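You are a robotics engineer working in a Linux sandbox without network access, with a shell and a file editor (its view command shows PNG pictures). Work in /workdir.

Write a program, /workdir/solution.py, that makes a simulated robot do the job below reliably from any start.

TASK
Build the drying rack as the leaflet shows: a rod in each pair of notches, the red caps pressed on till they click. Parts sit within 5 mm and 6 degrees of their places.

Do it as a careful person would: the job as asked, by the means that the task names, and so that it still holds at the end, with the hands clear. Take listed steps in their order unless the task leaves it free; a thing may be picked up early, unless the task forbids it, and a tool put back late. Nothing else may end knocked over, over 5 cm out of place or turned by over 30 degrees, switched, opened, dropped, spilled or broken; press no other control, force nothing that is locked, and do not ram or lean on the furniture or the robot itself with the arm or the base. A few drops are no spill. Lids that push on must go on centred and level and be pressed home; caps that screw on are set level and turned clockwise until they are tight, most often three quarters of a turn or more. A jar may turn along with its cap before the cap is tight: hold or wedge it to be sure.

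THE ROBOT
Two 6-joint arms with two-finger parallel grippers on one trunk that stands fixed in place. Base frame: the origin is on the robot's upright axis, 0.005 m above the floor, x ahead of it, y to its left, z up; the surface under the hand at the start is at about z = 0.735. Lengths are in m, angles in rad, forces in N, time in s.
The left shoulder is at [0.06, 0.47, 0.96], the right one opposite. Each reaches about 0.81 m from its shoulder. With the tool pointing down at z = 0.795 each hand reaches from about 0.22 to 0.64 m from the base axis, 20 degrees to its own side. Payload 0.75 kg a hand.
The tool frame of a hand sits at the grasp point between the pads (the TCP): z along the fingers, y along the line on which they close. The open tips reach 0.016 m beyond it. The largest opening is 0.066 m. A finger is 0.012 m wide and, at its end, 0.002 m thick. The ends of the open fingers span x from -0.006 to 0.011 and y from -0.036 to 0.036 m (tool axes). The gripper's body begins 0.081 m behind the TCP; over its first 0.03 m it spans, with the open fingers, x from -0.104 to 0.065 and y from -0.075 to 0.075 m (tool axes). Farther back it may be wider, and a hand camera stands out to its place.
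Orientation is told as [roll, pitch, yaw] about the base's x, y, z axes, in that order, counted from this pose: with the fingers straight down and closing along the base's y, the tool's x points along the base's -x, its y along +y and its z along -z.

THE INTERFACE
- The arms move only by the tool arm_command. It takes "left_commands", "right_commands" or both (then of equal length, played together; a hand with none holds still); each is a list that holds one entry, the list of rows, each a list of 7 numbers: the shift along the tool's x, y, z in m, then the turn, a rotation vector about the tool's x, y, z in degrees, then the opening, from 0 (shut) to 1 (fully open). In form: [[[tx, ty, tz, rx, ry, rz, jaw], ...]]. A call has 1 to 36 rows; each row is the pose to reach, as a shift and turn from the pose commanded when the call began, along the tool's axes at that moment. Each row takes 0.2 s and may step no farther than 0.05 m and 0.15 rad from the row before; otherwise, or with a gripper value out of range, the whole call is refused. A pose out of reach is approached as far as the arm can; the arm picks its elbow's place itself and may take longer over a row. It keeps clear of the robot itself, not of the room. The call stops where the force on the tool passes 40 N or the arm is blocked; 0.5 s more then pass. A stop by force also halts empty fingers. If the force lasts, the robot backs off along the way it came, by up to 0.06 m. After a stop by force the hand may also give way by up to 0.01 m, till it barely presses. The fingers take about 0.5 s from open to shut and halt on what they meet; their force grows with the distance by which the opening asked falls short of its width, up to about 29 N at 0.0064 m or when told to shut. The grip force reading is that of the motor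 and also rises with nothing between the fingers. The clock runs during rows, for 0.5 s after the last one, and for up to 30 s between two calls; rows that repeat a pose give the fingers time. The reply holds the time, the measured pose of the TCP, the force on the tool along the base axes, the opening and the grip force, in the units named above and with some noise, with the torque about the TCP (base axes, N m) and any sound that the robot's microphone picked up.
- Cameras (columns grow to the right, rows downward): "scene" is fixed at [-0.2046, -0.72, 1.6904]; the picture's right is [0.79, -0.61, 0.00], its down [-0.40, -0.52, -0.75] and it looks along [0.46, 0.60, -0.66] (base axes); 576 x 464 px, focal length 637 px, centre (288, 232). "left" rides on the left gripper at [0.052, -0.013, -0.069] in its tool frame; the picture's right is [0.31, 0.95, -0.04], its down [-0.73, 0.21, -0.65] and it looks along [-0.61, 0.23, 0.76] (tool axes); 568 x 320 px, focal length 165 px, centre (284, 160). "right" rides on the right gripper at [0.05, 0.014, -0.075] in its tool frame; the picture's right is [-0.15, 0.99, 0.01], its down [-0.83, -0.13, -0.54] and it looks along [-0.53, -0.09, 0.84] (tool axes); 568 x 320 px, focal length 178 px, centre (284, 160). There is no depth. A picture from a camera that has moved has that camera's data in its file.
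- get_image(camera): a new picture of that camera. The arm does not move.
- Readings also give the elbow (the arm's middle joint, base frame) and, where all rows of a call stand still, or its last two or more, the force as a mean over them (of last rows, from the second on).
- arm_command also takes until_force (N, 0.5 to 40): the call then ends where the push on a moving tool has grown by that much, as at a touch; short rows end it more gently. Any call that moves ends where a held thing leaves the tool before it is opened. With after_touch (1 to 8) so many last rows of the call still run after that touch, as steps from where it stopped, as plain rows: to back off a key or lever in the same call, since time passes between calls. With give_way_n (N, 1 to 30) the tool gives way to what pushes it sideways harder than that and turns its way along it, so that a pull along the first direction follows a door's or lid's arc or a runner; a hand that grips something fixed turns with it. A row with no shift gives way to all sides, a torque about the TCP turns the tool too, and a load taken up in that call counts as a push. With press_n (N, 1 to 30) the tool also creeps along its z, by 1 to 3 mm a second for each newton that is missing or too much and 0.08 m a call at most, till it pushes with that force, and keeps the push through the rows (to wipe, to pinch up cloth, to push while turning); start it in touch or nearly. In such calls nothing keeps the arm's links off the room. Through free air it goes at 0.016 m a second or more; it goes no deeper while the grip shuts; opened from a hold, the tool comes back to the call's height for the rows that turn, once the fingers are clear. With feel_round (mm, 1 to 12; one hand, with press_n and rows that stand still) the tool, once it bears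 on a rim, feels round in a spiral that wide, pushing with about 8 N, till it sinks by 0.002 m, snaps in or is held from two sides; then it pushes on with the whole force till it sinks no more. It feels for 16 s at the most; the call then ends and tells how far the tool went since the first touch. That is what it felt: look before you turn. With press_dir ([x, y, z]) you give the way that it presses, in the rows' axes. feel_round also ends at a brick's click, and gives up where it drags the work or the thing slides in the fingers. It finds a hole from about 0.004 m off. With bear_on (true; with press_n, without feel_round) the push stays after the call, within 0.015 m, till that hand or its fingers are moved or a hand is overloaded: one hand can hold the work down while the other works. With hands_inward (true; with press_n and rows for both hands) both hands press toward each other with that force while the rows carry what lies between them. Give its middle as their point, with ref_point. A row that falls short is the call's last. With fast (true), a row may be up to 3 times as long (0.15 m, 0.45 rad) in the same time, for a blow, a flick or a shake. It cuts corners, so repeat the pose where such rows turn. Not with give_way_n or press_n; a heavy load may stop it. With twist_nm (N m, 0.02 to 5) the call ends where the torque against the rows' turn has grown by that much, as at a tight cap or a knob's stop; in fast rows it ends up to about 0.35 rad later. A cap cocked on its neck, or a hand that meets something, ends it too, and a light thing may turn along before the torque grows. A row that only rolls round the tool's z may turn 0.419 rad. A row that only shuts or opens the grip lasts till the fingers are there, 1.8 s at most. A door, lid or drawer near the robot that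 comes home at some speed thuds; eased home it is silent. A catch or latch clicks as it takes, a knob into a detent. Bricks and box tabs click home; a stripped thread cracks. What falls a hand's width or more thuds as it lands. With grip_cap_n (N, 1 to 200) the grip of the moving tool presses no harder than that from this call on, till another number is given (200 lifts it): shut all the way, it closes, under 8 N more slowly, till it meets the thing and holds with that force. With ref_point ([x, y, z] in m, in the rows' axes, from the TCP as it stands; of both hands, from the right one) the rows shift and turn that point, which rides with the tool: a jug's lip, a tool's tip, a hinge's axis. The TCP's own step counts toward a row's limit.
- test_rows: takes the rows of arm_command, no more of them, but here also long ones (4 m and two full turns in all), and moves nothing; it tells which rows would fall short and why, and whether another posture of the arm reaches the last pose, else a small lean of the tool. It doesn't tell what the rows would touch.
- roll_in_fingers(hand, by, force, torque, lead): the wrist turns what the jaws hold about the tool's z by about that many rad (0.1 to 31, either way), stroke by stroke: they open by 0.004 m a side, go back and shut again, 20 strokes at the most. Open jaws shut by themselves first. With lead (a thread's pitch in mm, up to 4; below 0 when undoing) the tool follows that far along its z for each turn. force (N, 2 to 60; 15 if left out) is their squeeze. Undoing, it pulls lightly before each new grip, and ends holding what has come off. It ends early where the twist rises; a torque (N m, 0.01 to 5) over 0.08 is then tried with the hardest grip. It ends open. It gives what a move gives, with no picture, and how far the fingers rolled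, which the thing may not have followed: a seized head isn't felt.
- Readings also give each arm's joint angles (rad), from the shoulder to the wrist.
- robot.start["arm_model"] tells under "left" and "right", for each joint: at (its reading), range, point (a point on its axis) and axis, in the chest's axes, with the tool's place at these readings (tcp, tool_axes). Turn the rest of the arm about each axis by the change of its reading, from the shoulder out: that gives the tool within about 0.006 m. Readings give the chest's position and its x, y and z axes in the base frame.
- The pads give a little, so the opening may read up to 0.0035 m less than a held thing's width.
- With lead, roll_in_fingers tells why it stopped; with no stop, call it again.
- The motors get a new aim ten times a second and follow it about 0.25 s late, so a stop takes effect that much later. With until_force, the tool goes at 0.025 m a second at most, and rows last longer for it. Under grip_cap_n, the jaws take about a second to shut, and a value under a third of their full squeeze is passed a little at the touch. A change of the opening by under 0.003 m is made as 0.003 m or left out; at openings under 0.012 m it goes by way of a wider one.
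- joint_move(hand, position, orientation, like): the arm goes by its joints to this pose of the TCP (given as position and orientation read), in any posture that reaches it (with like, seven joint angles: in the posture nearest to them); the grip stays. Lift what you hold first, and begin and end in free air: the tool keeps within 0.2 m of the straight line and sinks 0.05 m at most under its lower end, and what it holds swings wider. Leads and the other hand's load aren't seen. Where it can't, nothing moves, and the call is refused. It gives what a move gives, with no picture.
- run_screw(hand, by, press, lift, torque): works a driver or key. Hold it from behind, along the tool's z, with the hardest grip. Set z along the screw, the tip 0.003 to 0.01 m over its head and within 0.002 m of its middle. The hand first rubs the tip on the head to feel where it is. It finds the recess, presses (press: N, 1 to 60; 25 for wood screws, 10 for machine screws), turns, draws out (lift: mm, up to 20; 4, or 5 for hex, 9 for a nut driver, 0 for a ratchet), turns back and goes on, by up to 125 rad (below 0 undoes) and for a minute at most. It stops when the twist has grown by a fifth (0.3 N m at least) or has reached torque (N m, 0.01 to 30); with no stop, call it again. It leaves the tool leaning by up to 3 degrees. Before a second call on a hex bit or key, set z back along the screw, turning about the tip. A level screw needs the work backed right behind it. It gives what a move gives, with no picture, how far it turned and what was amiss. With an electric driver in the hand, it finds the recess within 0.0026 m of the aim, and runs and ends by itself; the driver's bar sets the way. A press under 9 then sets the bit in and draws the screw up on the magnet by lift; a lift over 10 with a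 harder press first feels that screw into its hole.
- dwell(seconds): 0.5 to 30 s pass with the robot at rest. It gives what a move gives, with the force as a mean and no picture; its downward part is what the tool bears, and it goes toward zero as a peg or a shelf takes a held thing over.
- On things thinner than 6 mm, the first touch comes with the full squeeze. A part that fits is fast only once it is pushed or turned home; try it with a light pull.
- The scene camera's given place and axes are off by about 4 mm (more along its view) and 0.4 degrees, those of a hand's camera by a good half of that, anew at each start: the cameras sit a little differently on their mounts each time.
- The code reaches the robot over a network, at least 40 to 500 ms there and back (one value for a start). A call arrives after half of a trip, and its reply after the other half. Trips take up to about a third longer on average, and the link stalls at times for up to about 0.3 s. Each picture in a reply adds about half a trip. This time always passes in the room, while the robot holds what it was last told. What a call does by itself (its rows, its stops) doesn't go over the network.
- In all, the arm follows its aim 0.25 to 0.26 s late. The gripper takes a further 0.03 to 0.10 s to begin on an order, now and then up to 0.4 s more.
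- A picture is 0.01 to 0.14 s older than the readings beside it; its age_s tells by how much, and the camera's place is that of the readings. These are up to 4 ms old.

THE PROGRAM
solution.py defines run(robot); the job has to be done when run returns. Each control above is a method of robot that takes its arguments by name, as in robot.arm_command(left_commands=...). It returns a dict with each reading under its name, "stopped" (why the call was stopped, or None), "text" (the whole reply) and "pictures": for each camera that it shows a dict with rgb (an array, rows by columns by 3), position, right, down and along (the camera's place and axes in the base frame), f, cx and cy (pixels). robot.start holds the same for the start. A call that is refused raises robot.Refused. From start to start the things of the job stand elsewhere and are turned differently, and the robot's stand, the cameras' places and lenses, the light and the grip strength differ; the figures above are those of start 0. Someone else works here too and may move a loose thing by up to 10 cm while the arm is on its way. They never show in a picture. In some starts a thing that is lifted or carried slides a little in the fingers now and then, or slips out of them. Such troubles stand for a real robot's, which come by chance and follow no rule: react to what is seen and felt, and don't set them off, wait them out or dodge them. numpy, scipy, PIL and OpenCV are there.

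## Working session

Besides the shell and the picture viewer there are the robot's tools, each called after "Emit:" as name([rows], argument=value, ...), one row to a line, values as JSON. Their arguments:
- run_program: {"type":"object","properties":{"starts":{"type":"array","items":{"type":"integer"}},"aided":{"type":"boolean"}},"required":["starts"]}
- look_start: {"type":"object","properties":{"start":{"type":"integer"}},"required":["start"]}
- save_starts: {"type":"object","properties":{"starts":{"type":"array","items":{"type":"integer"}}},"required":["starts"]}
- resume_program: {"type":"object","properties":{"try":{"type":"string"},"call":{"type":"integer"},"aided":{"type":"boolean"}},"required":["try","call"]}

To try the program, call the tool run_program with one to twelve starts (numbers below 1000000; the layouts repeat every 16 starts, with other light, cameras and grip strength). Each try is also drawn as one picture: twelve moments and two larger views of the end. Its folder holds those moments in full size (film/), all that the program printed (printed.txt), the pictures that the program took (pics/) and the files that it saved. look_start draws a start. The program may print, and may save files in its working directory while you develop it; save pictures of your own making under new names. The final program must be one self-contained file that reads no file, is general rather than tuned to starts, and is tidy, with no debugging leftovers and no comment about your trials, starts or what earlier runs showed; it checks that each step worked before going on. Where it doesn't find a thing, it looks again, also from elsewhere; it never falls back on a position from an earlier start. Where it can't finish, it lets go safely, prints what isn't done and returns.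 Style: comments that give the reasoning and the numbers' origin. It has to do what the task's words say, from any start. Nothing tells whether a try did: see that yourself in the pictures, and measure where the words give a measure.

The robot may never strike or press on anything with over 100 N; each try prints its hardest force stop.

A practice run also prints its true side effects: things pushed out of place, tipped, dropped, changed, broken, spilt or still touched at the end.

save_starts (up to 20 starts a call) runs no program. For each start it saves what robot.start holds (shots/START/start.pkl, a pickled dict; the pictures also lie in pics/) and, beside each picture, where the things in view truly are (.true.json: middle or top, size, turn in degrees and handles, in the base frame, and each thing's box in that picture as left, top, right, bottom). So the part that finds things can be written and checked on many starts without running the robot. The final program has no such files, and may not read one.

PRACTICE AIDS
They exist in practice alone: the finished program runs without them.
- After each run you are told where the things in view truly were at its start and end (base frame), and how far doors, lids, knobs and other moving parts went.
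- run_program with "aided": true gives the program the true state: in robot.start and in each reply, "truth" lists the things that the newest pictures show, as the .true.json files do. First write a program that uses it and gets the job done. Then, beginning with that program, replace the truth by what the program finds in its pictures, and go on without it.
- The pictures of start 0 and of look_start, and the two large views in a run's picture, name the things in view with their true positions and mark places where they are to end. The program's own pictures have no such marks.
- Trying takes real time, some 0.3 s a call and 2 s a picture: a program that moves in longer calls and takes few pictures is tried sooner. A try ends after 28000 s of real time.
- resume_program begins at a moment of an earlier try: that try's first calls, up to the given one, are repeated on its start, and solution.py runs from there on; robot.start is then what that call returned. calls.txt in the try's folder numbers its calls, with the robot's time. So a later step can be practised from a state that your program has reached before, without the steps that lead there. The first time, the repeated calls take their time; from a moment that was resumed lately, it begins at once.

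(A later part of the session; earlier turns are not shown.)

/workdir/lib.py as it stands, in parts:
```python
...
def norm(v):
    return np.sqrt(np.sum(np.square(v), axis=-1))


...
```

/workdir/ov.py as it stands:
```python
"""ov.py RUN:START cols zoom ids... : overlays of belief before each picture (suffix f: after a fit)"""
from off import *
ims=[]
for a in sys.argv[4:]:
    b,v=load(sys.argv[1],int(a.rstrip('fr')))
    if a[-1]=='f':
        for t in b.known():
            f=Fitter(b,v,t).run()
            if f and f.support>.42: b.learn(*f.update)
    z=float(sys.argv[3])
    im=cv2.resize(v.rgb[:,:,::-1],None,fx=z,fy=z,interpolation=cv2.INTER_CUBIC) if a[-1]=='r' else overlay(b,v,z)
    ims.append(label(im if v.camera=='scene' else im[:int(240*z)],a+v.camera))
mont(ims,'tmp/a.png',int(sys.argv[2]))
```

```bash
cd /workdir && ./lg 14 48 0 9999 | grep -A8 -E "recheck (8|9) " | cut -c1-150; cat zv.py; echo; ./lg 14 49 712 748; 
```

```text
637 recheck 9 rod [46.3 15.7 85.3] base [413.8 141.9 734.3] -73.7 scale .9387
638 see v190 left  base0 .71/526(.1,0) teal2 .43/135(.1,0) rod16 .73/152(.3,.1)
639 see v191 right  base0 .84/482(.1,0) teal1 .49/425(0,.1) teal2 .65/424(.1,.2) rod16 .84/251(.6,.1)
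640 see v192 scene  base0 .75/624(.1,0) teal1 .57/410(.1,.2) teal2 .57/364(.1,.2) rod16 .78/340(.7,0)
640 measured rod16 h [.9 -.8] aside .5 turn .4 sd [.4 .5 .7 .4 .4 .9] 
640 recheck 8 rod [43.1 14.7 85.3] base [413.8 141.9 734.3] -73.7 scale .9388
641 see v193 left  base0 .71/524(.2,0) teal2 .42/132(.1,0) rod15 .45/48(.6,.1)
642 see v194 right  base0 .86/481(0,0) teal1 .47/425(0,.1) teal2 .65/423(.1,.2) rod15 .81/347(.7,.1)
643 see v195 scene  base0 .75/629(0,0) teal1 .57/418(.1,.1) teal2 .58/370(.1,.2) rod15 .76/387(.1,.1)
643 measured rod15 h [.3 .5] aside .8 turn .1 sd [.3 .4 .8 .3 .3 .7] 
643 recheck 7 rod [39.9 13.7 85.4] base [413.8 141.9 734.3] -73.7 scale .9388
644 see v196 left  base0 .70/516(.1,0) teal2 .42/128(.1,0) rod14 .69/252(.4,.2)
645 see v197 right  base0 .88/458(0,0) teal1 .49/424(0,.1) teal2 .64/421(.1,.1) rod14 .79/352(.4,0)
646 see v198 scene  base0 .75/628(0,0) teal1 .57/411(0,.1) teal2 .58/376(0,.2) rod14 .76/309(.2,0)
"""zv.py RUN:START thing radius_mm cols ids... : crops round a thing (suffix r raw, f after fit)"""
from off import *
ims=[];run=sys.argv[1];ti=int(sys.argv[2])
for a in sys.argv[5:]:
    if ':' in a: run=a;continue
    if a[0]=='t': ti=int(a[1:]);continue
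    b,v=load(run,int(a.rstrip('fr')));t=b.things[ti]
    if a[-1]=='f':
        for u in b.known():
            f=Fitter(b,v,u).run()
            if f and f.support>.45: b.learn(*f.update)
    q=apply(inv(b.camera(v.camera)[0]),[b.middle(t)]);u=v.project(q)[0];r=float(sys.argv[3])*MM*v.f/q[0,2];N=1500//int(sys.argv[4]);z=N/2/r
    im=cv2.warpAffine(v.rgb[:,:,::-1].copy(),np.array([[z,0,N/2-z*u[0]],[0,z,N/2-z*u[1]]]),(N,N),flags=cv2.INTER_CUBIC)
    if a[-1]!='r':
        for w in b.known():
            f=Fitter(b,v,w)
            if f.choose_visible():
                for p in (f.samples()[0]-u)*z+N/2: cv2.circle(im,(int(round(p[0])),int(round(p[1]))),1,(255,0,0) if w is t else (255,0,255),-1)
    ims.append(label(im,a+v.camera[0]))
mont(ims,'tmp/a.png',int(sys.argv[4]))

712 see v237 right  base0 .92/696(0,0) teal2 .57/352(0,0) teal1 .76/812(0,0) rod9 .73/596(1.4,.4)
713 see v238 scene  base0 .83/629(0,0) teal2 .59/403(.1,0) teal1 .64/76(.1,0) rod9 .53/126(.2,0)
713 measured rod9 h [0 .7] aside 1.6 turn .2 sd [.4 .5 .8 .3 .3 .8] 
713 recheck 6 rod [46.6 4.4 86.4] base [516.3 33.0 739.3] -103.7 scale .9793
714 see v239 left  base0 .63/423(0,0) teal1 .59/162(0,0) rod12 .63/201(.4,.2)
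715 see v240 right  base0 .92/698(0,0) teal2 .57/352(0,0) teal1 .76/763(0,0) rod12 .82/476(.5,.2)
716 see v241 scene  base0 .83/629(0,0) teal2 .58/402(0,0) teal1 .64/76(.1,0) rod12 .66/205(.1,0)
716 measured rod12 h [-.1 0] aside .9 turn 0 sd [.3 .5 .5 .2 .3 .3] 
716 SEAT 10 yellow rail [54.6 15.1 92.4] base [516.3 33.0 739.3] -103.7 scale .9793
717 travel l stand_aside [41.0 38.4 102.4] q [-.3 0 1.7 .1 1.4 -.7] off 2.3
717 TAKE right yell4 at[74  0 10] z[-.3 -.  -1. ] x[-1.  -.   .3] toolz [0 -.3 -1.0]
718 travel r take [29.7 -21.3 81.6] q [.9 .4 1.9 -.1 1.0 -.6] off 2.5
719 see v242 right  yell4 .89/877(1.9,.8)
721 step r z44.8 off [1.6 2.8 1.3 .4 -.5 .1]  F [1.1 .1 .8] o30.4
722 step r z45.1 off [-.3 1.7 1.0 .3 .1 -.1]  F [.5 .2 -1.7] o30.4
723 step r z46.4 off [-.4 .4 -.3 .1 .2 -.1]  F [-.1 0 -1.4] o30.4
724 see v243 right  yell4 .92/952(.6,.1)
725 step r z29.2 off [1.0 -1.0 -5.3 .2 .1 -.3]  F [-3.6 -1.0 22.8] o31.2
726 step r z29.1 off [.7 -1.2 -5.2 0 .2 -.9]  F [-5.5 -3.2 33.0] o31.5
727 TEXT arm_command  stops so far: 1, the hardest at 44 N | stopped in row 1 (right hand): the force on the tool passed its limit at 44 N (the readings are from after th
727 SETBACK in step the right arm stopped: stopped in row 1 (right hand): the force on the tool passed its limit at 44 N (the readings are from after the stop); the comma
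728 step r z29.6 off [.1 0 -.1 0 0 0] push 0 F [-.9 -1.6 6.5] o30.7
729 step r z53.7 off [-3.1 -1.4 -1.8 -.3 .3 .5] push 0 F [-.2 -.3 -1.3] o30.4
730 step r z85.0 off [-2.3 -1.4 -2.1 -.8 .4 .7] push 0 F [.2 1.0 -1.9] o30.4
730 STOCK
732 travel r stand_aside [11.6 -38.3 98.4] q [1.0 -.9 2.5 .1 1.5 -.6] off 1.5
733 see v244 scene  base0 .77/858(.1,0)
733 see v244 scene  teal1 .66/410(.3,.1) teal2 .56/405(.1,.1) yell3 .75/524(.2,0) yell4 .77/535(.6,.1) cap5 .76/76(.3,0) cap6 .88/78(.3,0) cap7 .96/77(.3,.1) cap8 .99/78(
733 SEAT 10 yellow rail [54.6 15.1 92.4] base [516.2 33.0 739.3] -103.7 scale .9794
733 TAKE right yell4 at[74  0 10] z[-.3 -.  -1. ] x[-1.  -.   .3] toolz [0 -.3 -1.0]
735 travel r take [29.7 -21.3 81.7] q [.9 .4 1.9 -.1 1.0 -.6] off 3.5
736 see v245 right  yell4 .88/847(1.0,.5)
738 step r z44.4 off [.6 1.8 1.9 .4 -.4 -.1]  F [-.6 -.2 1.2] o30.4
739 step r z44.8 off [.4 1.4 1.5 .2 -.1 .3]  F [.8 -.3 -1.8] o30.4
740 step r z46.2 off [-.2 .5 .1 .1 -.1 0]  F [-.1 .7 -1.8] o30.4
741 see v246 right  yell4 .93/955(.2,.1)
742 step r z29.5 off [.7 -1.8 -5.5 0 0 -.6]  F [-4.7 -.8 24.4] o31.2
743 step r z29.3 off [.4 -2.0 -5.3 .1 .1 -1.0]  F [-6.3 -3.1 33.2] o31.6
744 TEXT arm_command  stops so far: 2, the hardest at 44 N | stopped in row 1 (right hand): the force on the tool passed its limit at 44 N (the readings are from after th
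744 SETBACK in step the right arm stopped: stopped in row 1 (right hand): the force on the tool passed its limit at 44 N (the readings are from after the stop); the comma
745 step r z29.9 off [-.4 -.3 -.1 0 .1 .1] push 0 F [-.6 -1.0 -.6] o30.4
746 step r z54.2 off [-2.5 -2.0 -2.0 -.4 .5 .4] push 0 F [-.4 .7 -2.5] o30.4
747 step r z85.4 off [-2.8 -1.1 -2.2 -.8 .5 .5] push 0 F [.1 .5 -1.6] o30.4
747 STOCK
```

```bash
cd /workdir && ./lg 14 56 300 312; ./lg 14 49 818 833;  python zv.py 14:49 4 130 3 243 246r 14:48 t14 197f 198f 14:56 t1 $(./lg 14 56 300 309 | grep -o "see v[0-9]*" | tail -1 | tr -dc 0-9) t2 $(./lg 14 56 425 436 | grep -o "see v[0-9]*" | tail -1 | tr -dc 0-9)r
```

```text
300 see v109 right  base0 .78/1017(1.1,.2) post20 .80/450(.6,.1)
300 measured post20 h [.6] aside .7 turn .5 sd [.4 .4 .4] 
300 SEAT 4 teal rail [62.5 -4.3 84.2] base [562.3 -145.4 739.6] -121.5 scale .9595
301 travel l stand_aside [16.9 80.7 101.9] q [1.3 0 1.7 0 1.5 -2.3] off 1.0
301 TAKE right teal2 at[ 0  0 10] z[-.5 -.  -.9] x[-.9 -.   .5] toolz [-.1 -.5 -.9]
302 travel r take [33.4 -37.3 81.2] q [.6 .4 2.1 -.4 1.2 -.5] off 4.7
303 see v110 right  teal2 .85/1188(.9,1.6)
305 step r z42.3 off [2.5 .2 2.2 .4 -.8 -.1]  F [-.2 .3 .4] o30.1
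306 step r z44.8 off [-.2 .1 -.2 -.1 .3 -.1]  F [1.2 .8 -1.5] o30.1
307 see v111 right  teal2 .82/1088(.3,.4)
308 step r z31.5 off [-.9 -3.6 -6.8 .2 .4 -1.0]  F [-1.2 5.4 29.3] o30.7
309 step r z31.4 off [-1.0 -3.6 -6.7 0 .2 -1.3]  F [-4.6 5.0 37.8] o30.7
310 TEXT arm_command  stops so far: 1, the hardest at 48 N | stopped in row 1 (right hand): the force on the tool passed its limit at 48 N (the readings are from after th
310 SETBACK in step the right arm stopped: stopped in row 1 (right hand): the force on the tool passed its limit at 48 N (the readings are from after the stop); the comma
311 step r z31.7 off [-.2 0 -.1 -.1 0 0] push 0 F [-1.4 2.2 5.0] o30.4
312 step r z52.3 off [-2.0 1.3 -.7 -.3 .6 .7] push 0 F [.2 0 -1.5] o30.1
818 travel r take [30.0 -27.1 80.9] q [.9 .4 2.0 -.3 1.2 -.5] off 3.0
819 see v262 right  yell4 .89/1143(.8,.4)
821 step r z40.3 off [.8 1.6 1.8 .5 -.4 -.1]  F [.5 1.3 .8] o30.7
822 step r z41.1 off [.1 .6 1.0 .1 -.2 0]  F [.2 .8 -1.5] o30.7
823 see v263 right  yell4 .91/1412(.4,.1)
824 step r z21.7 off [1.0 .6 .4 .2 -.1 -.3]  F [.2 .1 1.3] o30.7
825 step r z21.3 off [.4 .6 .8 .1 0 -.1]  F [-1.4 -1.9 -.6] o30.9
827 step r z21.4 off [0 -.1 0 0 0 -.1] push 0 F [.2 -.5 -2.3] o23.7
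829 step r z40.8 off [.9 .4 .8 0 .2 0] push 0 F [.4 -.9 -1.2] o30.7
830 step r z68.1 off [-.3 .7 1.4 .3 -.1 0] push 0 F [.7 .1 -.9] o30.7
830 SETBACK in take the yellow rail isn't properly in the right hand
830 STOCK
831 travel r stand_aside [11.6 -38.3 98.4] q [1.0 -.9 2.5 .1 1.5 -.5] off 1.6
832 see v264 scene  base0 .77/860(.6,0)
832 see v264 scene  teal1 .66/411(.3,.1) teal2 .55/402(.1,.1) yell3 .62/521(.4,.1) yell4 .74/535(.8,.4) cap5 .79/76(3.7,.5) cap6 .81/78(4.0,.5) cap7 .97/77(3.7,1.5) cap8 
833 travel r vantage [30.9 -26.4 83.7] q [.7 .5 1.8 0 1.4 -2.0] off 3.1
```

View /workdir/tmp/a.png

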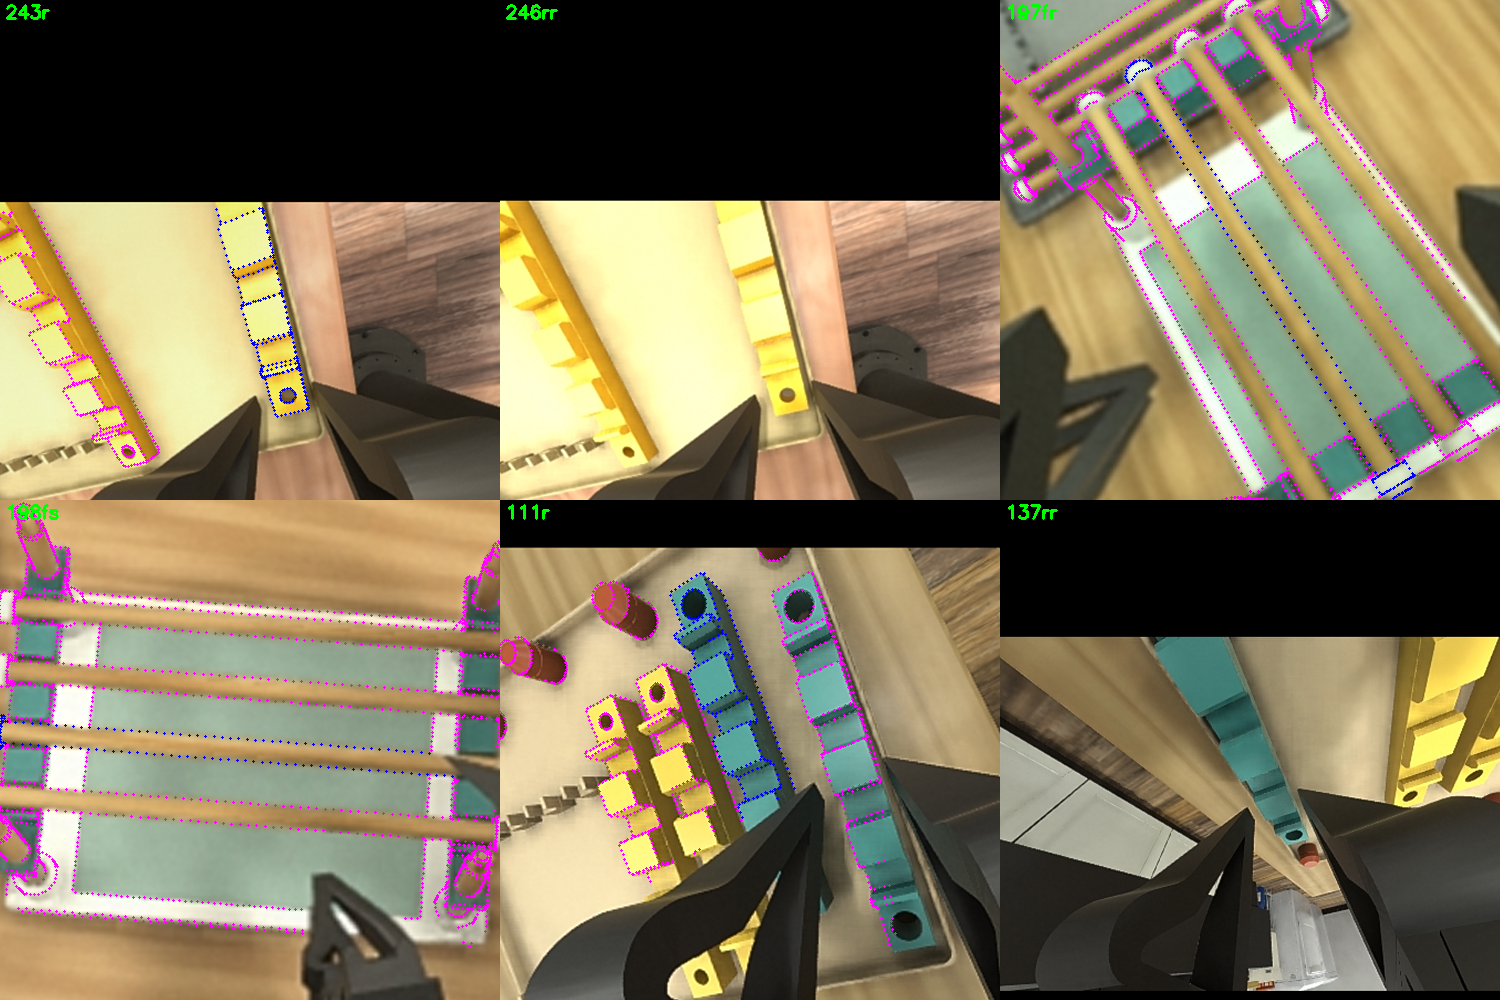

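```bash
cd /workdir && ./lg 14 53 0 9999 | grep -E "SETBACK|TAKE.*cap|SEAT 1[2-5]|FIT.*cap" | cut -c1-120; ./lg 14 53 1045 1062; echo == 50; ./lg 14 50 0 9999 | grep -E "SEAT 1[0-5]|TAKE.*(cap|yell)|FIT.*(cap|yell)" | cut -c1-120;  ./lg 14 50 826 852
```

```text
231 SETBACK in fill a post had to be searched for
753 SEAT 14 cap [65.9 5.3 94.7] base [566.5 -66.8 744.0] 85.6 scale 1.0049
754 TAKE right cap6 at[ 0  0 11] z[-.1 -.3 -1. ] x[ .2  .9 -.3] toolz [-.1 -.3 -1.0]
769 FIT right cap6
787 TAKE right cap6 at[ 0  0 12] z[ .9 -.  -.4] x[-.4 -.  -.9] toolz [.9 0 -.4]
797 FIT right cap6
819 TAKE left cap6 at[ 0  0 12] z[ .8 -.  -.6] x[-.6 -.  -.8] toolz [.8 0 -.6]
830 FIT left cap6
873 SEAT 12 cap [64.0 -19.8 94.7] base [566.5 -67.0 744.1] 85.7 scale 1.0049
874 TAKE right cap7 at[ 0  0 12] z[-.  -.6 -.8] x[-.   .8 -.6] toolz [0 -.6 -.8]
886 FIT right cap7
930 SEAT 15 cap [49.3 6.5 94.6] base [566.2 -66.7 744.1] 85.7 scale 1.0049
930 TAKE right cap5 at[ 0  0 12] z[-.6  .3 -.8] x[ .7 -.4 -.6] toolz [0 -.7 -.8]
942 FIT right cap5
981 SEAT 13 cap [47.6 -18.6 94.7] base [566.6 -66.7 744.0] 85.8 scale 1.0050
982 TAKE right cap8 at[ 0  0 10] z[ .1 -.1 -1. ] x[-.9  .5 -.1] toolz [.1 .1 -1.0]
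994 SETBACK in take the fingers don't get round the cap
996 SEAT 13 cap [47.6 -18.6 94.7] base [566.1 -66.8 744.0] 85.9 scale 1.0050
996 TAKE right cap8 at[ 0  0 11] z[ .3 -.  -1. ] x[-1.  -.  -.3] toolz [.2 .2 -1.0]
1010 SETBACK in take the fingers don't get round the cap
1012 SEAT 13 cap [47.6 -18.6 94.7] base [566.1 -66.8 744.0] 85.9 scale 1.0050
1012 TAKE right cap8 at[ 0  0 10] z[-.  -.1 -1. ] x[ .   1.  -.1] toolz [.1 -.1 -1.0]
1024 SETBACK in take the fingers don't get round the cap
1026 SEAT 13 cap [47.6 -18.6 94.7] base [566.1 -66.8 744.0] 85.9 scale 1.0050
1026 TAKE right cap8 at[ 0  0 11] z[ .4 -.  -.9] x[-.9 -.  -.4] toolz [.2 .3 -.9]
1039 SETBACK in take the fingers don't get round the cap
1041 SEAT 13 cap [47.6 -18.6 94.7] base [566.1 -66.8 744.0] 85.9 scale 1.0049
1041 TAKE right cap8 at[ 0  0 10] z[ .  . -1.] x[-1.  .  .] toolz [0 0 -1.0]
1055 SETBACK in take the fingers don't get round the cap
1057 SEAT 13 cap [47.6 -18.6 94.7] base [566.1 -66.8 743.9] 85.9 scale 1.0049
1057 TAKE right cap8 at[ 0  0 10] z[ .  -.1 -1. ] x[-.3  1.  -.1] toolz [.1 0 -1.0]
1070 SETBACK in take the fingers don't get round the cap
1072 SEAT 13 cap [47.6 -18.6 94.7] base [566.2 -66.8 743.9] 85.9 scale 1.0049
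1046 step r z48.7 off [1.0 -1.0 .4 -.2 -.2 -.2]  F [-.2 .4 1.5] o34.9
1047 step r z50.8 off [-1.1 -.8 -1.7 0 0 -.2]  F [-1.3 .3 -.9] o34.9
1048 step r z48.9 off [-.6 -.5 .1 .1 .2 .1]  F [2.2 -.1 .2] o34.9
1049 see v322 right  cap8 .82/227(.3,.2)
1050 step r z31.8 off [-.3 -.2 -5.7 .1 .1 .1]  F [-6.4 1.9 11.7] o34.3
1051 step r z31.7 off [-2.0 .1 -5.6 .1 .6 .1]  F [-5.8 .9 12.0] o34.2
1052 step r z31.6 off [-2.3 .2 -5.5 .1 .5 .2]  F [-6.9 1.3 17.3] o34.2
1053 step r z32.0 off [.1 -.2 -.4 0 0 0] push 0 F [-1.5 1.0 6.8] o34.6
1054 step r z49.3 off [1.6 -.5 5.7 -.1 -.6 0] push 0 F [1.7 -.2 -1.6] o34.9
1055 step r z82.1 off [1.5 -.5 4.9 -.1 -.4 0] push 0 F [1.3 0 -1.0] o34.9
1055 SETBACK in take the fingers don't get round the cap
1055 STOCK
1056 travel r stand_aside [55.6 -47.0 98.6] q [0 .5 1.1 0 1.5 -1.2] off 2.1
1057 see v323 scene  base0 .64/810(.3,.1)
1057 see v323 scene  teal1 .52/335(.2,.1) teal2 .49/338(.5,.1) yell3 .62/459(.5,.1) yell4 .64/437(.2,.1) cap5 .79/81(.5,.1) cap6 .74/79(.4,.1) cap7 .76/71(.1,.1) cap8 .77
1057 SEAT 13 cap [47.6 -18.6 94.7] base [566.1 -66.8 743.9] 85.9 scale 1.0049
1057 TAKE right cap8 at[ 0  0 10] z[ .  -.1 -1. ] x[-.3  1.  -.1] toolz [.1 0 -1.0]
1059 travel r take [59.7 -53.6 82.6] q [-.1 .7 1.3 0 1.0 .1] off .9
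1060 see v324 right  cap8 .82/186(.6,.9)
1062 step r z49.3 off [1.8 -.3 1.0 -.1 -.3 .1]  F [-3.2 0 1.0] o34.9
== 50
634 SEAT 10 yellow rail [44.1 5.8 91.5] base [392.5 165.6 739.3] 113.8 scale .9392
647 SEAT 10 yellow rail [44.1 5.8 91.5] base [392.6 165.6 739.3] 113.8 scale .9389
647 TAKE right yell3 at[-72   0  10] z[ .5  .  -.9] x[ .9 -.   .5] toolz [-.1 .5 -.9]
659 FIT right yell3
694 SEAT 11 yellow rail [34.6 27.3 91.6] base [392.7 165.9 739.3] 113.7 scale .9387
695 TAKE right yell4 at[-72   0  10] z[ .  . -1.] x[-1.  .  .] toolz [0 0 -1.0]
710 TAKE left yell4 at[34  0 10] z[-.3 -1.   . ] x[-1.   .3  . ] toolz [.2 -.5 -.9]
722 FIT left yell4
767 SEAT 12 cap [51.1 9.0 92.8] base [392.6 166.1 739.4] 113.7 scale .9388
768 TAKE right cap7 at[ 0  0 11] z[-.5 -.1 -.8] x[ .8  .2 -.5] toolz [.4 -.4 -.9]
780 FIT right cap7
800 TAKE left cap7 at[ 0  0 11] z[ .6  .2 -.8] x[-.7 -.2 -.6] toolz [.6 .2 -.8]
811 FIT left cap7
852 SEAT 10 yellow rail [44.1 5.8 91.6] base [392.3 165.7 739.5] 113.7 scale .9389
877 SEAT 10 yellow rail [44.1 5.8 91.5] base [392.4 165.7 739.5] 113.7 scale .9387
903 SEAT 10 yellow rail [44.1 5.8 91.5] base [392.4 165.8 739.4] 113.7 scale .9388
928 SEAT 10 yellow rail [44.0 5.8 91.5] base [392.4 165.8 739.5] 113.7 scale .9386
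954 SEAT 10 yellow rail [44.0 5.8 91.5] base [392.3 165.8 739.5] 113.7 scale .9385
979 SEAT 10 yellow rail [44.0 5.8 91.5] base [392.3 165.9 739.5] 113.7 scale .9385
826 see v272 left  post17 .33/93(0,0) cap7 .83/81(5.2,7.5)
827 see v273 right  base0 .64/433(.3,0) post17 .67/108(.5,.1)
828 travel r vantage [54.3 -3.9 95.8] q [.4 1.0 1.0 1.6 1.2 2.0] off 1.5
829 see v274 right  base0 .65/293(.1,0) post17 .62/89(.3,.1)
830 travel r vantage [48.7 -9.2 98.1] q [.4 .7 1.6 2.0 1.4 .9] off 1.0
831 see v275 right  base0 .77/523(.7,.1) post17 .67/147(.6,.3)
832 travel r vantage [53.2 -8.5 99.8] q [.4 .7 1.6 2.2 1.2 1.1] off .9
833 see v276 right  base0 .71/523(.5,.1) post17 .58/143(.5,.1)
833 measured cap7 h [32.0] aside 1.3 turn 6.3 sd [1.2 1.3 .7]
834 step l z231.1 off [-3.5 2.5 -14.5 -.5 2.4 .7]  F [-1.0 -.8 28.4] o19.6
835 step l z230.8 off [-4.2 1.8 -14.2 -.7 2.4 .9]  F [2.2 -2.6 33.2] o19.6
836 step l z230.5 off [-4.0 .8 -14.0 -.7 2.4 .6]  F [.9 -.8 36.4] o19.6
837 step l z230.5 off [-4.5 .1 -14.0 -.7 2.4 .5]  F [1.1 -3.1 36.0] o19.6
838 step l z230.5 off [-4.7 -.1 -13.9 -.5 2.4 .5]  F [1.8 -4.2 37.6] o19.6
839 step l z230.6 off [-4.8 -.6 -14.1 -.4 2.4 .7]  F [2.2 -4.2 38.6] o19.6
840 step l z230.6 off [-3.3 -2.1 -13.8 -.1 1.9 -.1] push 0 F [-2.8 4.0 31.0] o19.6
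841 TEXT arm_command  stops so far: 1, the hardest at 41 N | stopped in row 1 (left hand): the force on the tool passed its limit at 41 N (the readings are from after the
841 SETBACK in step the left arm stopped: stopped in row 1 (left hand): the force on the tool passed its limit at 41 N (the readings are from after the stop); the command
841 STOCK
843 step l z236.4 off [7.0 -2.4 15.3 .5 -3.3 -.9] push 0 F [.4 -.7 -.8] o19.6
844 travel r stand_aside [6.6 -56.9 98.3] q [-1.5 -.9 2.5 0 1.5 1.2] off 2.4
845 travel l stand_aside [55.6 46.9 98.7] q [0 .5 1.1 -.1 1.5 -1.5] off 4.8
846 see v277 scene  base0 .72/894(.3,0)
846 see v277 scene  teal1 .51/334(.8,.1) teal2 .49/338(.4,.1) yell3 .08/527(.7,.1) yell4 .65/490(.4,.2) cap5 .96/85(.1,0) cap6 .87/89(.1,0) cap8 .86/90(1.8,0) rod9 .66/31
847 travel r vantage [48.8 .9 94.4] q [.5 1.1 .7 1.4 1.4 2.5] off 12.8
848 see v278 right  base0 .69/473(.6,.1) yell3 .12/845(.5,.1)
849 travel r vantage [40.0 1.2 99.9] q [.9 .5 1.1 .1 1.0 2.2] off 12.4
850 see v279 right  base0 1.00/397(.8,.1) yell3 .25/854(.5,.1)
851 travel r vantage [46.9 2.1 100.4] q [.8 .7 .9 .5 1.1 1.2] off 12.9
852 see v280 right  base0 .87/412(.7,.1) yell3 .18/1245(.4,.1)
852 FORGET yell3
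852 SEEK yellow rail False missing 1
852 SEAT 10 yellow rail [44.1 5.8 91.6] base [392.3 165.7 739.5] 113.7 scale .9389
```

```bash
cd /workdir && ./lg 14 50 797 826 "step.*o3"; ./lg 14 55 990 1016 "step.*o3" | cut -c1-120; python zv.py 14:53 8 50 3 322 322r 14:50 t7 $(./lg 14 50 800 815 | grep -o "see v[0-9]*" | tr -dc '0-9\n' | tail -4)
```

```text
800 travel r stand_aside [6.6 -56.9 98.4] q [-1.5 -.9 2.5 0 1.5 .7] off 1.6
800 TAKE left cap7 at[ 0  0 11] z[ .6  .2 -.8] x[-.7 -.2 -.6] toolz [.6 .2 -.8]
802 travel l take [37.1 3.6 99.7] q [-1.2 .5 1.2 .7 1.4 -1.6] off 3.9
803 see v266 left  cap7 .86/142(.5,.3)
807 see v267 left  cap7 .85/164(.3,.3)
809 took o20.0 grip 32.6
810 step l z238.2 off [-.4 .4 1.1 .1 -.2 -.5]  F [.1 .1 -1.9] o20.0
811 step l z278.0 off [-.3 .4 -3.7 .1 0 .1]  F [.7 -.7 -1.9] o20.0
811 FIT left cap7
812 travel l fit [50.6 8.9 98.8] q [-.9 .6 1.0 .6 1.2 -1.4] off 2.6
813 see v268 scene  base0 .71/894(.3,0) post17 .41/52(.4,0)
814 see v269 left  post17 .52/77(1.8,1.3) cap7 .65/98(.9,.7)
815 travel r vantage [51.1 -5.0 98.7] q [.4 1.0 1.0 1.8 1.5 .7] off 2.6
817 see v270 right  base0 .69/266(.7,.1) post17 .67/158(1.8,.4)
818 travel r vantage [56.5 -7.2 98.6] q [.4 .9 .9 1.4 1.2 2.1] off 2.3
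819 see v271 right  base0 .65/438(1.2,.1) post17 .61/104(1.4,.2) cap7 .69/21(2.2,.2)
819 measured cap7 h [42.0] aside 7.9 turn 1.0 sd [1.0 .8 .6]
820 step l z237.6 off [-5.8 -1.2 -15.3 .6 1.9 .4]  F [-1.1 .8 12.9] o20.0
821 step l z237.6 off [-4.1 -1.1 -15.3 .4 2.1 0]  F [-1.3 2.8 16.5] o20.0
822 step l z237.4 off [-3.5 -.3 -15.1 .2 2.0 .3]  F [-.5 2.6 20.1] o20.0
823 step l z236.8 off [-4.3 -.1 -14.5 .5 1.8 .3]  F [-1.2 3.1 26.3] o20.0
824 step l z236.9 off [-4.7 .5 -14.6 .8 1.9 .2]  F [.8 -.3 26.3] o20.0
825 step l z232.0 off [-3.1 -.4 -9.7 .4 1.4 .3]  F [1.0 -.5 29.4] o20.0
826 see v272 left  post17 .33/93(0,0) cap7 .83/81(5.2,7.5)
990 step l z276.0 off [1.3 -1.4 1.3 -.3 -.2 -.2]  F [.1 -.5 -1.7] o20.2
990 FIT left cap8
991 travel l fit [50.7 13.5 98.7] q [-.8 .5 1.1 .3 1.3 -1.1] off 3.7
992 see v286 scene  base0 .63/608(.5,.1)
993 see v287 left  base0 .42/237(0,0) post19 .44/81(0,0) cap8 .72/112(2.2,.1)
994 travel r vantage [47.7 -3.9 106.3] q [.5 .6 1.3 1.6 1.2 2.0] off 1.1
996 see v288 right  post19 .61/47(.8,.2)
997 travel r vantage [34.9 -.3 103.3] q [1.0 .2 1.7 -.1 .5 .9] off 4.3
998 see v289 right  base0 .83/636(.5,.1) post19 .58/69(1.0,.7)
1000 travel r vantage [31.5 11.3 102.1] q [1.4 .6 1.5 -1.9 .9 -2.1] off 2.1
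1001 see v290 right  base0 .62/415(.7,.1) post19 .38/50(.6,.1)
1001 measured cap8 h [42.9] aside 1.7 turn .3 sd [1.3 1.3 1.2]
1002 step l z241.3 off [-2.8 -.2 -14.9 .8 1.8 .1]  F [.5 -1.5 15.4] o20.2
1003 step l z241.5 off [-2.2 -.6 -15.1 .4 1.7 .2]  F [.6 0 16.7] o20.2
1004 step l z241.1 off [-2.2 -.1 -14.8 .9 1.6 .2]  F [-1.7 1.7 21.7] o20.2
1005 step l z240.6 off [-1.6 .3 -14.2 1.0 1.3 .2]  F [-1.7 .9 21.9] o20.2
1006 step l z239.9 off [-1.0 0 -13.6 .8 1.1 0]  F [-2.5 2.5 23.0] o20.2
1007 step l z239.6 off [-.9 .5 -13.3 .9 1.2 -.2]  F [-2.0 2.0 24.6] o20.2
1008 see v291 left  base0 .80/108(1.2,.1) post19 .11/67(1.0,.1) cap8 .67/115(.7,2.7)
1009 see v292 right  base0 .60/415(.2,0) post19 .26/50(.2,0)
1010 travel r vantage [31.2 -1.6 96.7] q [1.3 .3 2.1 -2.3 .8 -1.9] off 5.8
1011 see v293 right  base0 .74/499(.4,.2) post19 .21/67(.5,.2) cap8 .59/30(.6,.2)
1012 travel r vantage [37.0 .3 99.5] q [1.2 .4 1.9 -2.3 .9 -.4] off 2.1
1013 see v294 right  base0 .65/449(.5,.1) post19 .25/82(.4,.1)
1015 travel r vantage [34.5 7.5 101.1] q [1.4 .6 1.2 -1.2 1.0 1.6] off 2.5
1016 see v295 right  post19 .44/49(.3,0) cap8 .67/40(.4,0)
1016 SETBACK in measure the post isn't where it should be
1016 STOCK
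```

View /workdir/tmp/a.png

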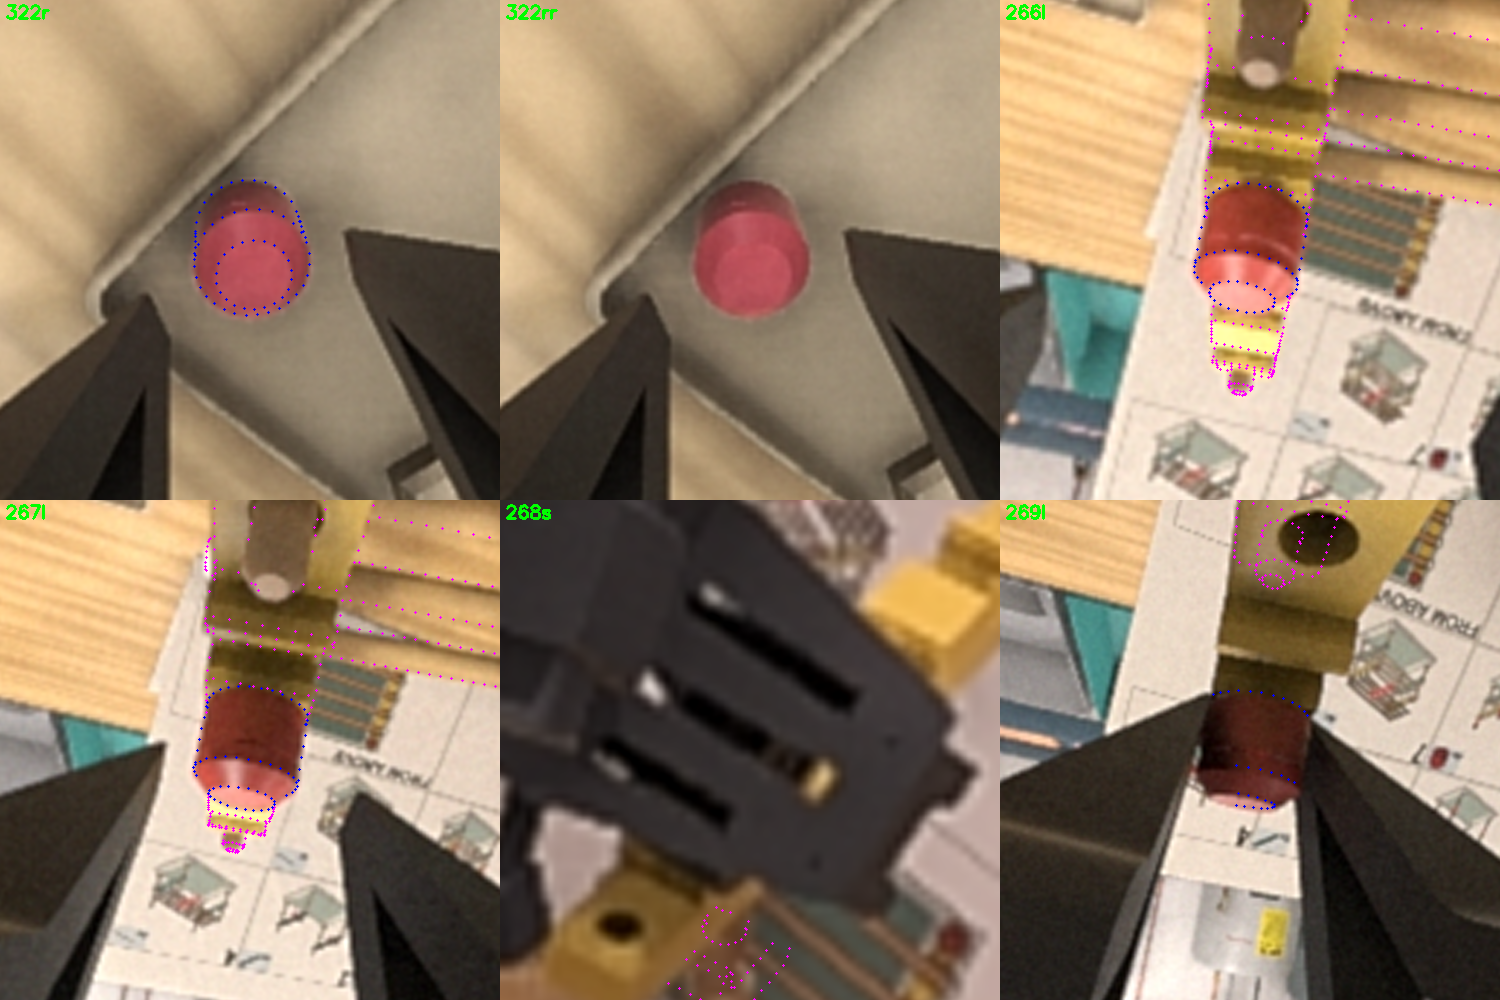

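```bash
cd /workdir && ./lg 14 61 0 9999 | grep -E "SETBACK" | cut -c1-100; ./lg 14 55 30 112 "step|travel" | cut -c1-150; cat > t_block.py <<'EOF'
import re,glob,sys,numpy as np
rows=[]
for f in sorted(glob.glob('runs/%s/log.txt'%sys.argv[1])):
    for l in open(f):
        m=re.match(r'\[ *(\d+).*step (.) z\S+ off \[(.*?)\]  F \[(.*?)\]',l)
        if m:
            o=np.array(m[3].split(),float)[:3];F=np.array(m[4].split(),float);n=np.linalg.norm(o)
            rows.append((f[5:-8],int(m[1]),n,-F@o/max(n,1e-9),np.linalg.norm(F)))
a=np.array([r[2:] for r in rows]);print(len(a),np.percentile(a,[50,90,99],axis=0).round(1))
print(' '.join('%s:%d(%.0f,%.0f)'%(r[0][-2:],r[1],r[2],r[3]) for r in rows if r[2]>2.5 and r[3]>6))
EOF
python t_block.py '014*'
```

```text
545 SETBACK in measure the teal rail isn't where it should be
572 SETBACK in measure the teal rail isn't where it should be
604 SETBACK in measure the teal rail isn't where it should be
921 SETBACK in press the cap isn't on its post
957 SETBACK in measure the post isn't where it should be
1131 SETBACK in take the fingers don't get round the cap
31 see v10 right  base0 .91/1416(4.8,1.0)
33 see v11 right  base0 .65/951(5.8,.5)
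35 see v12 right  base0 .86/1283(1.4,.1)
37 see v13 right  base0 .87/986(1.3,.3)
39 see v1 scene  base0 .85/1046(0,0)
39 see v2 left  base0 .73/1553(.5,.1)
39 see v3 left  base0 .73/1355(1.6,.2)
39 see v4 left  base0 .71/1083(1.2,.3)
39 see v5 left  base0 .93/1078(.7,.3)
39 see v6 left  base0 .76/1202(.4,.1)
39 see v7 left  base0 .80/1251(.3,.3)
39 see v8 right  base0 .84/1415(.8,.4)
39 see v9 right  base0 .93/301(4.0,.5)
39 see v10 right  base0 .91/1396(4.3,.7)
39 see v11 right  base0 .64/955(4.1,.4)
39 see v12 right  base0 .86/1282(1.1,.1)
39 see v13 right  base0 .86/978(1.5,.3)
39 see v14 scene  base0 .89/879(.2,0)
41 see v15 right  base0 .47/251(.8,.1)
43 see v16 right  teal1 .70/599(.3,.2)
45 see v17 right  teal1 .46/592(1.2,.1)
47 see v18 right  teal1 .83/261(.5,.1) teal2 .77/654(.6,.1) yell3 .71/320(.8,.2) yell4 .83/405(.9,.2)
50 see v19 left 
52 see v20 left  base0 .75/905(1.3,.1) rod9 .95/440(2.4,.3) rod10 .73/398(2.3,.2) rod12 .82/413(2.7,.6)
54 see v21 left  rod9 .78/753(.5,.1) rod10 .73/679(.7,.1) rod11 .68/504(1.2,.1) rod12 .69/754(.8,.1) rod13 .99/262(1.6,.2)
56 see v22 left  base0 .78/536(1.3,.2) rod9 .78/381(.9,.2) rod10 .74/274(.9,.1) rod11 .71/176(.9,.1) rod12 .87/495(.9,.2) rod13 .74/472(.9,.2) rod14 .
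59 see v23 right  teal1 .69/998(1.1,.2) yell3 .82/1115(1.1,.7) yell4 .84/869(1.1,.5) cap6 .91/151(1.7,.3) cap7 .84/189(3.6,.2)
61 see v24 right  teal1 .83/821(.6,0) teal2 .68/1031(.6,.2) yell3 .75/879(.7,.3) yell4 .78/932(.9,.4) cap6 .89/81(1.2,.2) cap7 .89/103(.9,.2) cap8 .93
64 see v25 left  base0 .81/1168(.7,.1) rod13 .68/302(.4,.1)
66 see v26 left  rod9 .75/797(.9,.3) rod10 .74/813(.9,.3) rod11 .86/574(1.0,.4) rod12 .76/671(3.6,.5) rod13 .59/233(1.1,.2) rod14 .72/556(1.0,.3) rod1
68 see v27 left  base0 .83/1469(.9,.1) rod9 .93/316(.9,.1) rod10 .55/317(.9,.1) rod12 .96/302(.5,.2) rod13 1.00/273(.7,.1) rod14 .98/290(.8,.1) rod15 
68 SEEK post False missing 1
68 SEAT 0 post [59.1 -8.7 74.8] base [475.8 -2.7 732.3] 110.5 scale .9549
69 TAKE right post19 at[ 0  0 52] z[ .9 -.  -.4] x[-.4 -.  -.9] toolz [0 -.4 -.9]
71 see v28 right  post19 .84/533(2.2,.4)
77 see v29 right  post19 .85/304(.3,0)
86 SETBACK in take the post isn't properly in the right hand
86 STOCK
88 see v30 scene  base0 .85/1046(0,0)
88 see v30 scene  teal1 .73/518(2.8,.2) teal2 .73/522(2.8,.1) yell3 .70/501(2.8,.2) yell4 .71/498(2.9,.2) cap5 .94/70(3.1,.2) cap6 .88/68(3.3,.3) cap7
91 see v31 right  base0 .74/376(1.5,.2) post19 .85/532(1.3,.1)
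93 see v32 right  yell3 .93/26(1.9,.6) yell4 .96/103(1.7,.5) cap6 .98/121(2.3,.4) cap7 .93/311(2.2,.5) post17 .70/285(2.1,.6) post18 .89/392(2.2,.5) p
93 SEAT 0 post [59.3 -8.6 74.8] base [477.5 -2.4 732.2] 110.7 scale .9549
93 TAKE right post19 at[ 0  0 52] z[ .9 -.  -.4] x[-.4 -.  -.9] toolz [0 -.4 -.9]
95 see v33 right  post19 .85/531(.9,.1)
99 see v34 right  post19 .88/280(.5,.1)
109 SETBACK in take the post isn't properly in the right hand
109 STOCK
111 see v35 scene  base0 .85/1046(.2,.1)
111 see v35 scene  teal1 .74/518(.4,.1) teal2 .74/521(.5,.1) yell3 .68/500(.3,.1) yell4 .71/498(.3,.1) cap5 .93/70(.8,.1) cap6 .83/68(.2,.1) cap7 .83/
1584 [[ 1.5  0.6  2.4]
 [ 3.3  2.6  5.1]
 [13.4 22.9 24.8]]
48:657(6,18) 48:658(6,15) 48:659(6,19) 49:725(5,23) 49:726(5,32) 49:742(6,23) 49:743(6,30) 50:820(16,12) 50:821(16,16) 50:822(16,20) 50:823(15,25) 50:824(15,25) 50:825(10,28) 50:834(15,27) 50:835(15,33) 50:836(15,35) 50:837(15,35) 50:838(15,36) 50:839(15,37) 53:990(6,8) 53:991(6,11) 53:1005(8,7) 53:1006(8,11) 53:1007(8,12) 53:1020(6,10) 53:1021(6,12) 53:1034(9,7) 53:1035(9,11) 53:1036(9,15) 53:1050(6,11) 53:1051(6,9) 53:1052(6,13) 53:1065(6,7) 53:1066(6,9) 53:1067(6,15) 55:1002(15,15) 55:1003(15,17) 55:1004(15,21) 55:1005(14,22) 55:1006(14,23) 55:1007(13,24) 56:308(8,28) 56:309(8,35) 56:324(9,28)
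```

```bash
cd /workdir && ./lg 14 55 77 86 | cut -c1-100; ./lg 14 55 110 330 | grep -E "TAKE|took|SETB" | cut -c1-100; python ov.py 14:55 2 1.3 28 29 31 15
```

```text
77 see v29 right  post19 .85/304(.3,0)
78 step r z51.9 off [-.2 -1.1 -1.0 -.1 0 -.1]  F [.4 .1 -.5] o25.9
79 step r z31.4 off [-1.6 .2 -1.9 -.1 .5 -.2]  F [1.4 .3 .8] o25.9
80 step r z29.5 off [-1.5 -.2 0 0 0 .1]  F [.3 1.1 0] o25.9
81 step r z27.3 off [1.0 1.0 2.1 .2 -.2 .2]  F [6.2 2.4 -2.4] o25.9
83 step r z27.3 off [0 0 0 0 0 0] push 0 F [-.3 -.3 .2] o19.8
85 step r z44.3 off [1.9 1.6 4.6 0 -.5 .2] push 0 F [.7 .3 -1.9] o26.9
86 step r z73.5 off [1.2 .3 5.2 .1 -.7 0] push 0 F [.5 .1 -2.9] o26.9
86 SETBACK in take the post isn't properly in the right hand
86 STOCK
114 TAKE right post17 at[  0   0 120] z[ 1.  -.3  . ] x[ . -. -1.] toolz [.3 0 -1.0]
124 took o11.8 grip 32.2
166 TAKE right post19 at[  0   0 107] z[ 1.  -.  -.1] x[-.1 -.  -1. ] toolz [0 -.1 -1.0]
178 took o11.7 grip 33.4
212 TAKE right post18 at[ 0  0 52] z[ .8 -.5 -.4] x[-.3  .2 -.9] toolz [.5 -.3 -.8]
228 SETBACK in take the post isn't properly in the right hand
233 TAKE right post18 at[ 0  0 52] z[ .8 -.5 -.4] x[-.3  .2 -.9] toolz [.5 -.3 -.8]
243 took o11.5 grip 33.1
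282 TAKE right post20 at[ 0  0 52] z[ .8 -.5 -.4] x[-.3  .2 -.9] toolz [.5 -.3 -.8]
293 took o11.5 grip 33.7
```

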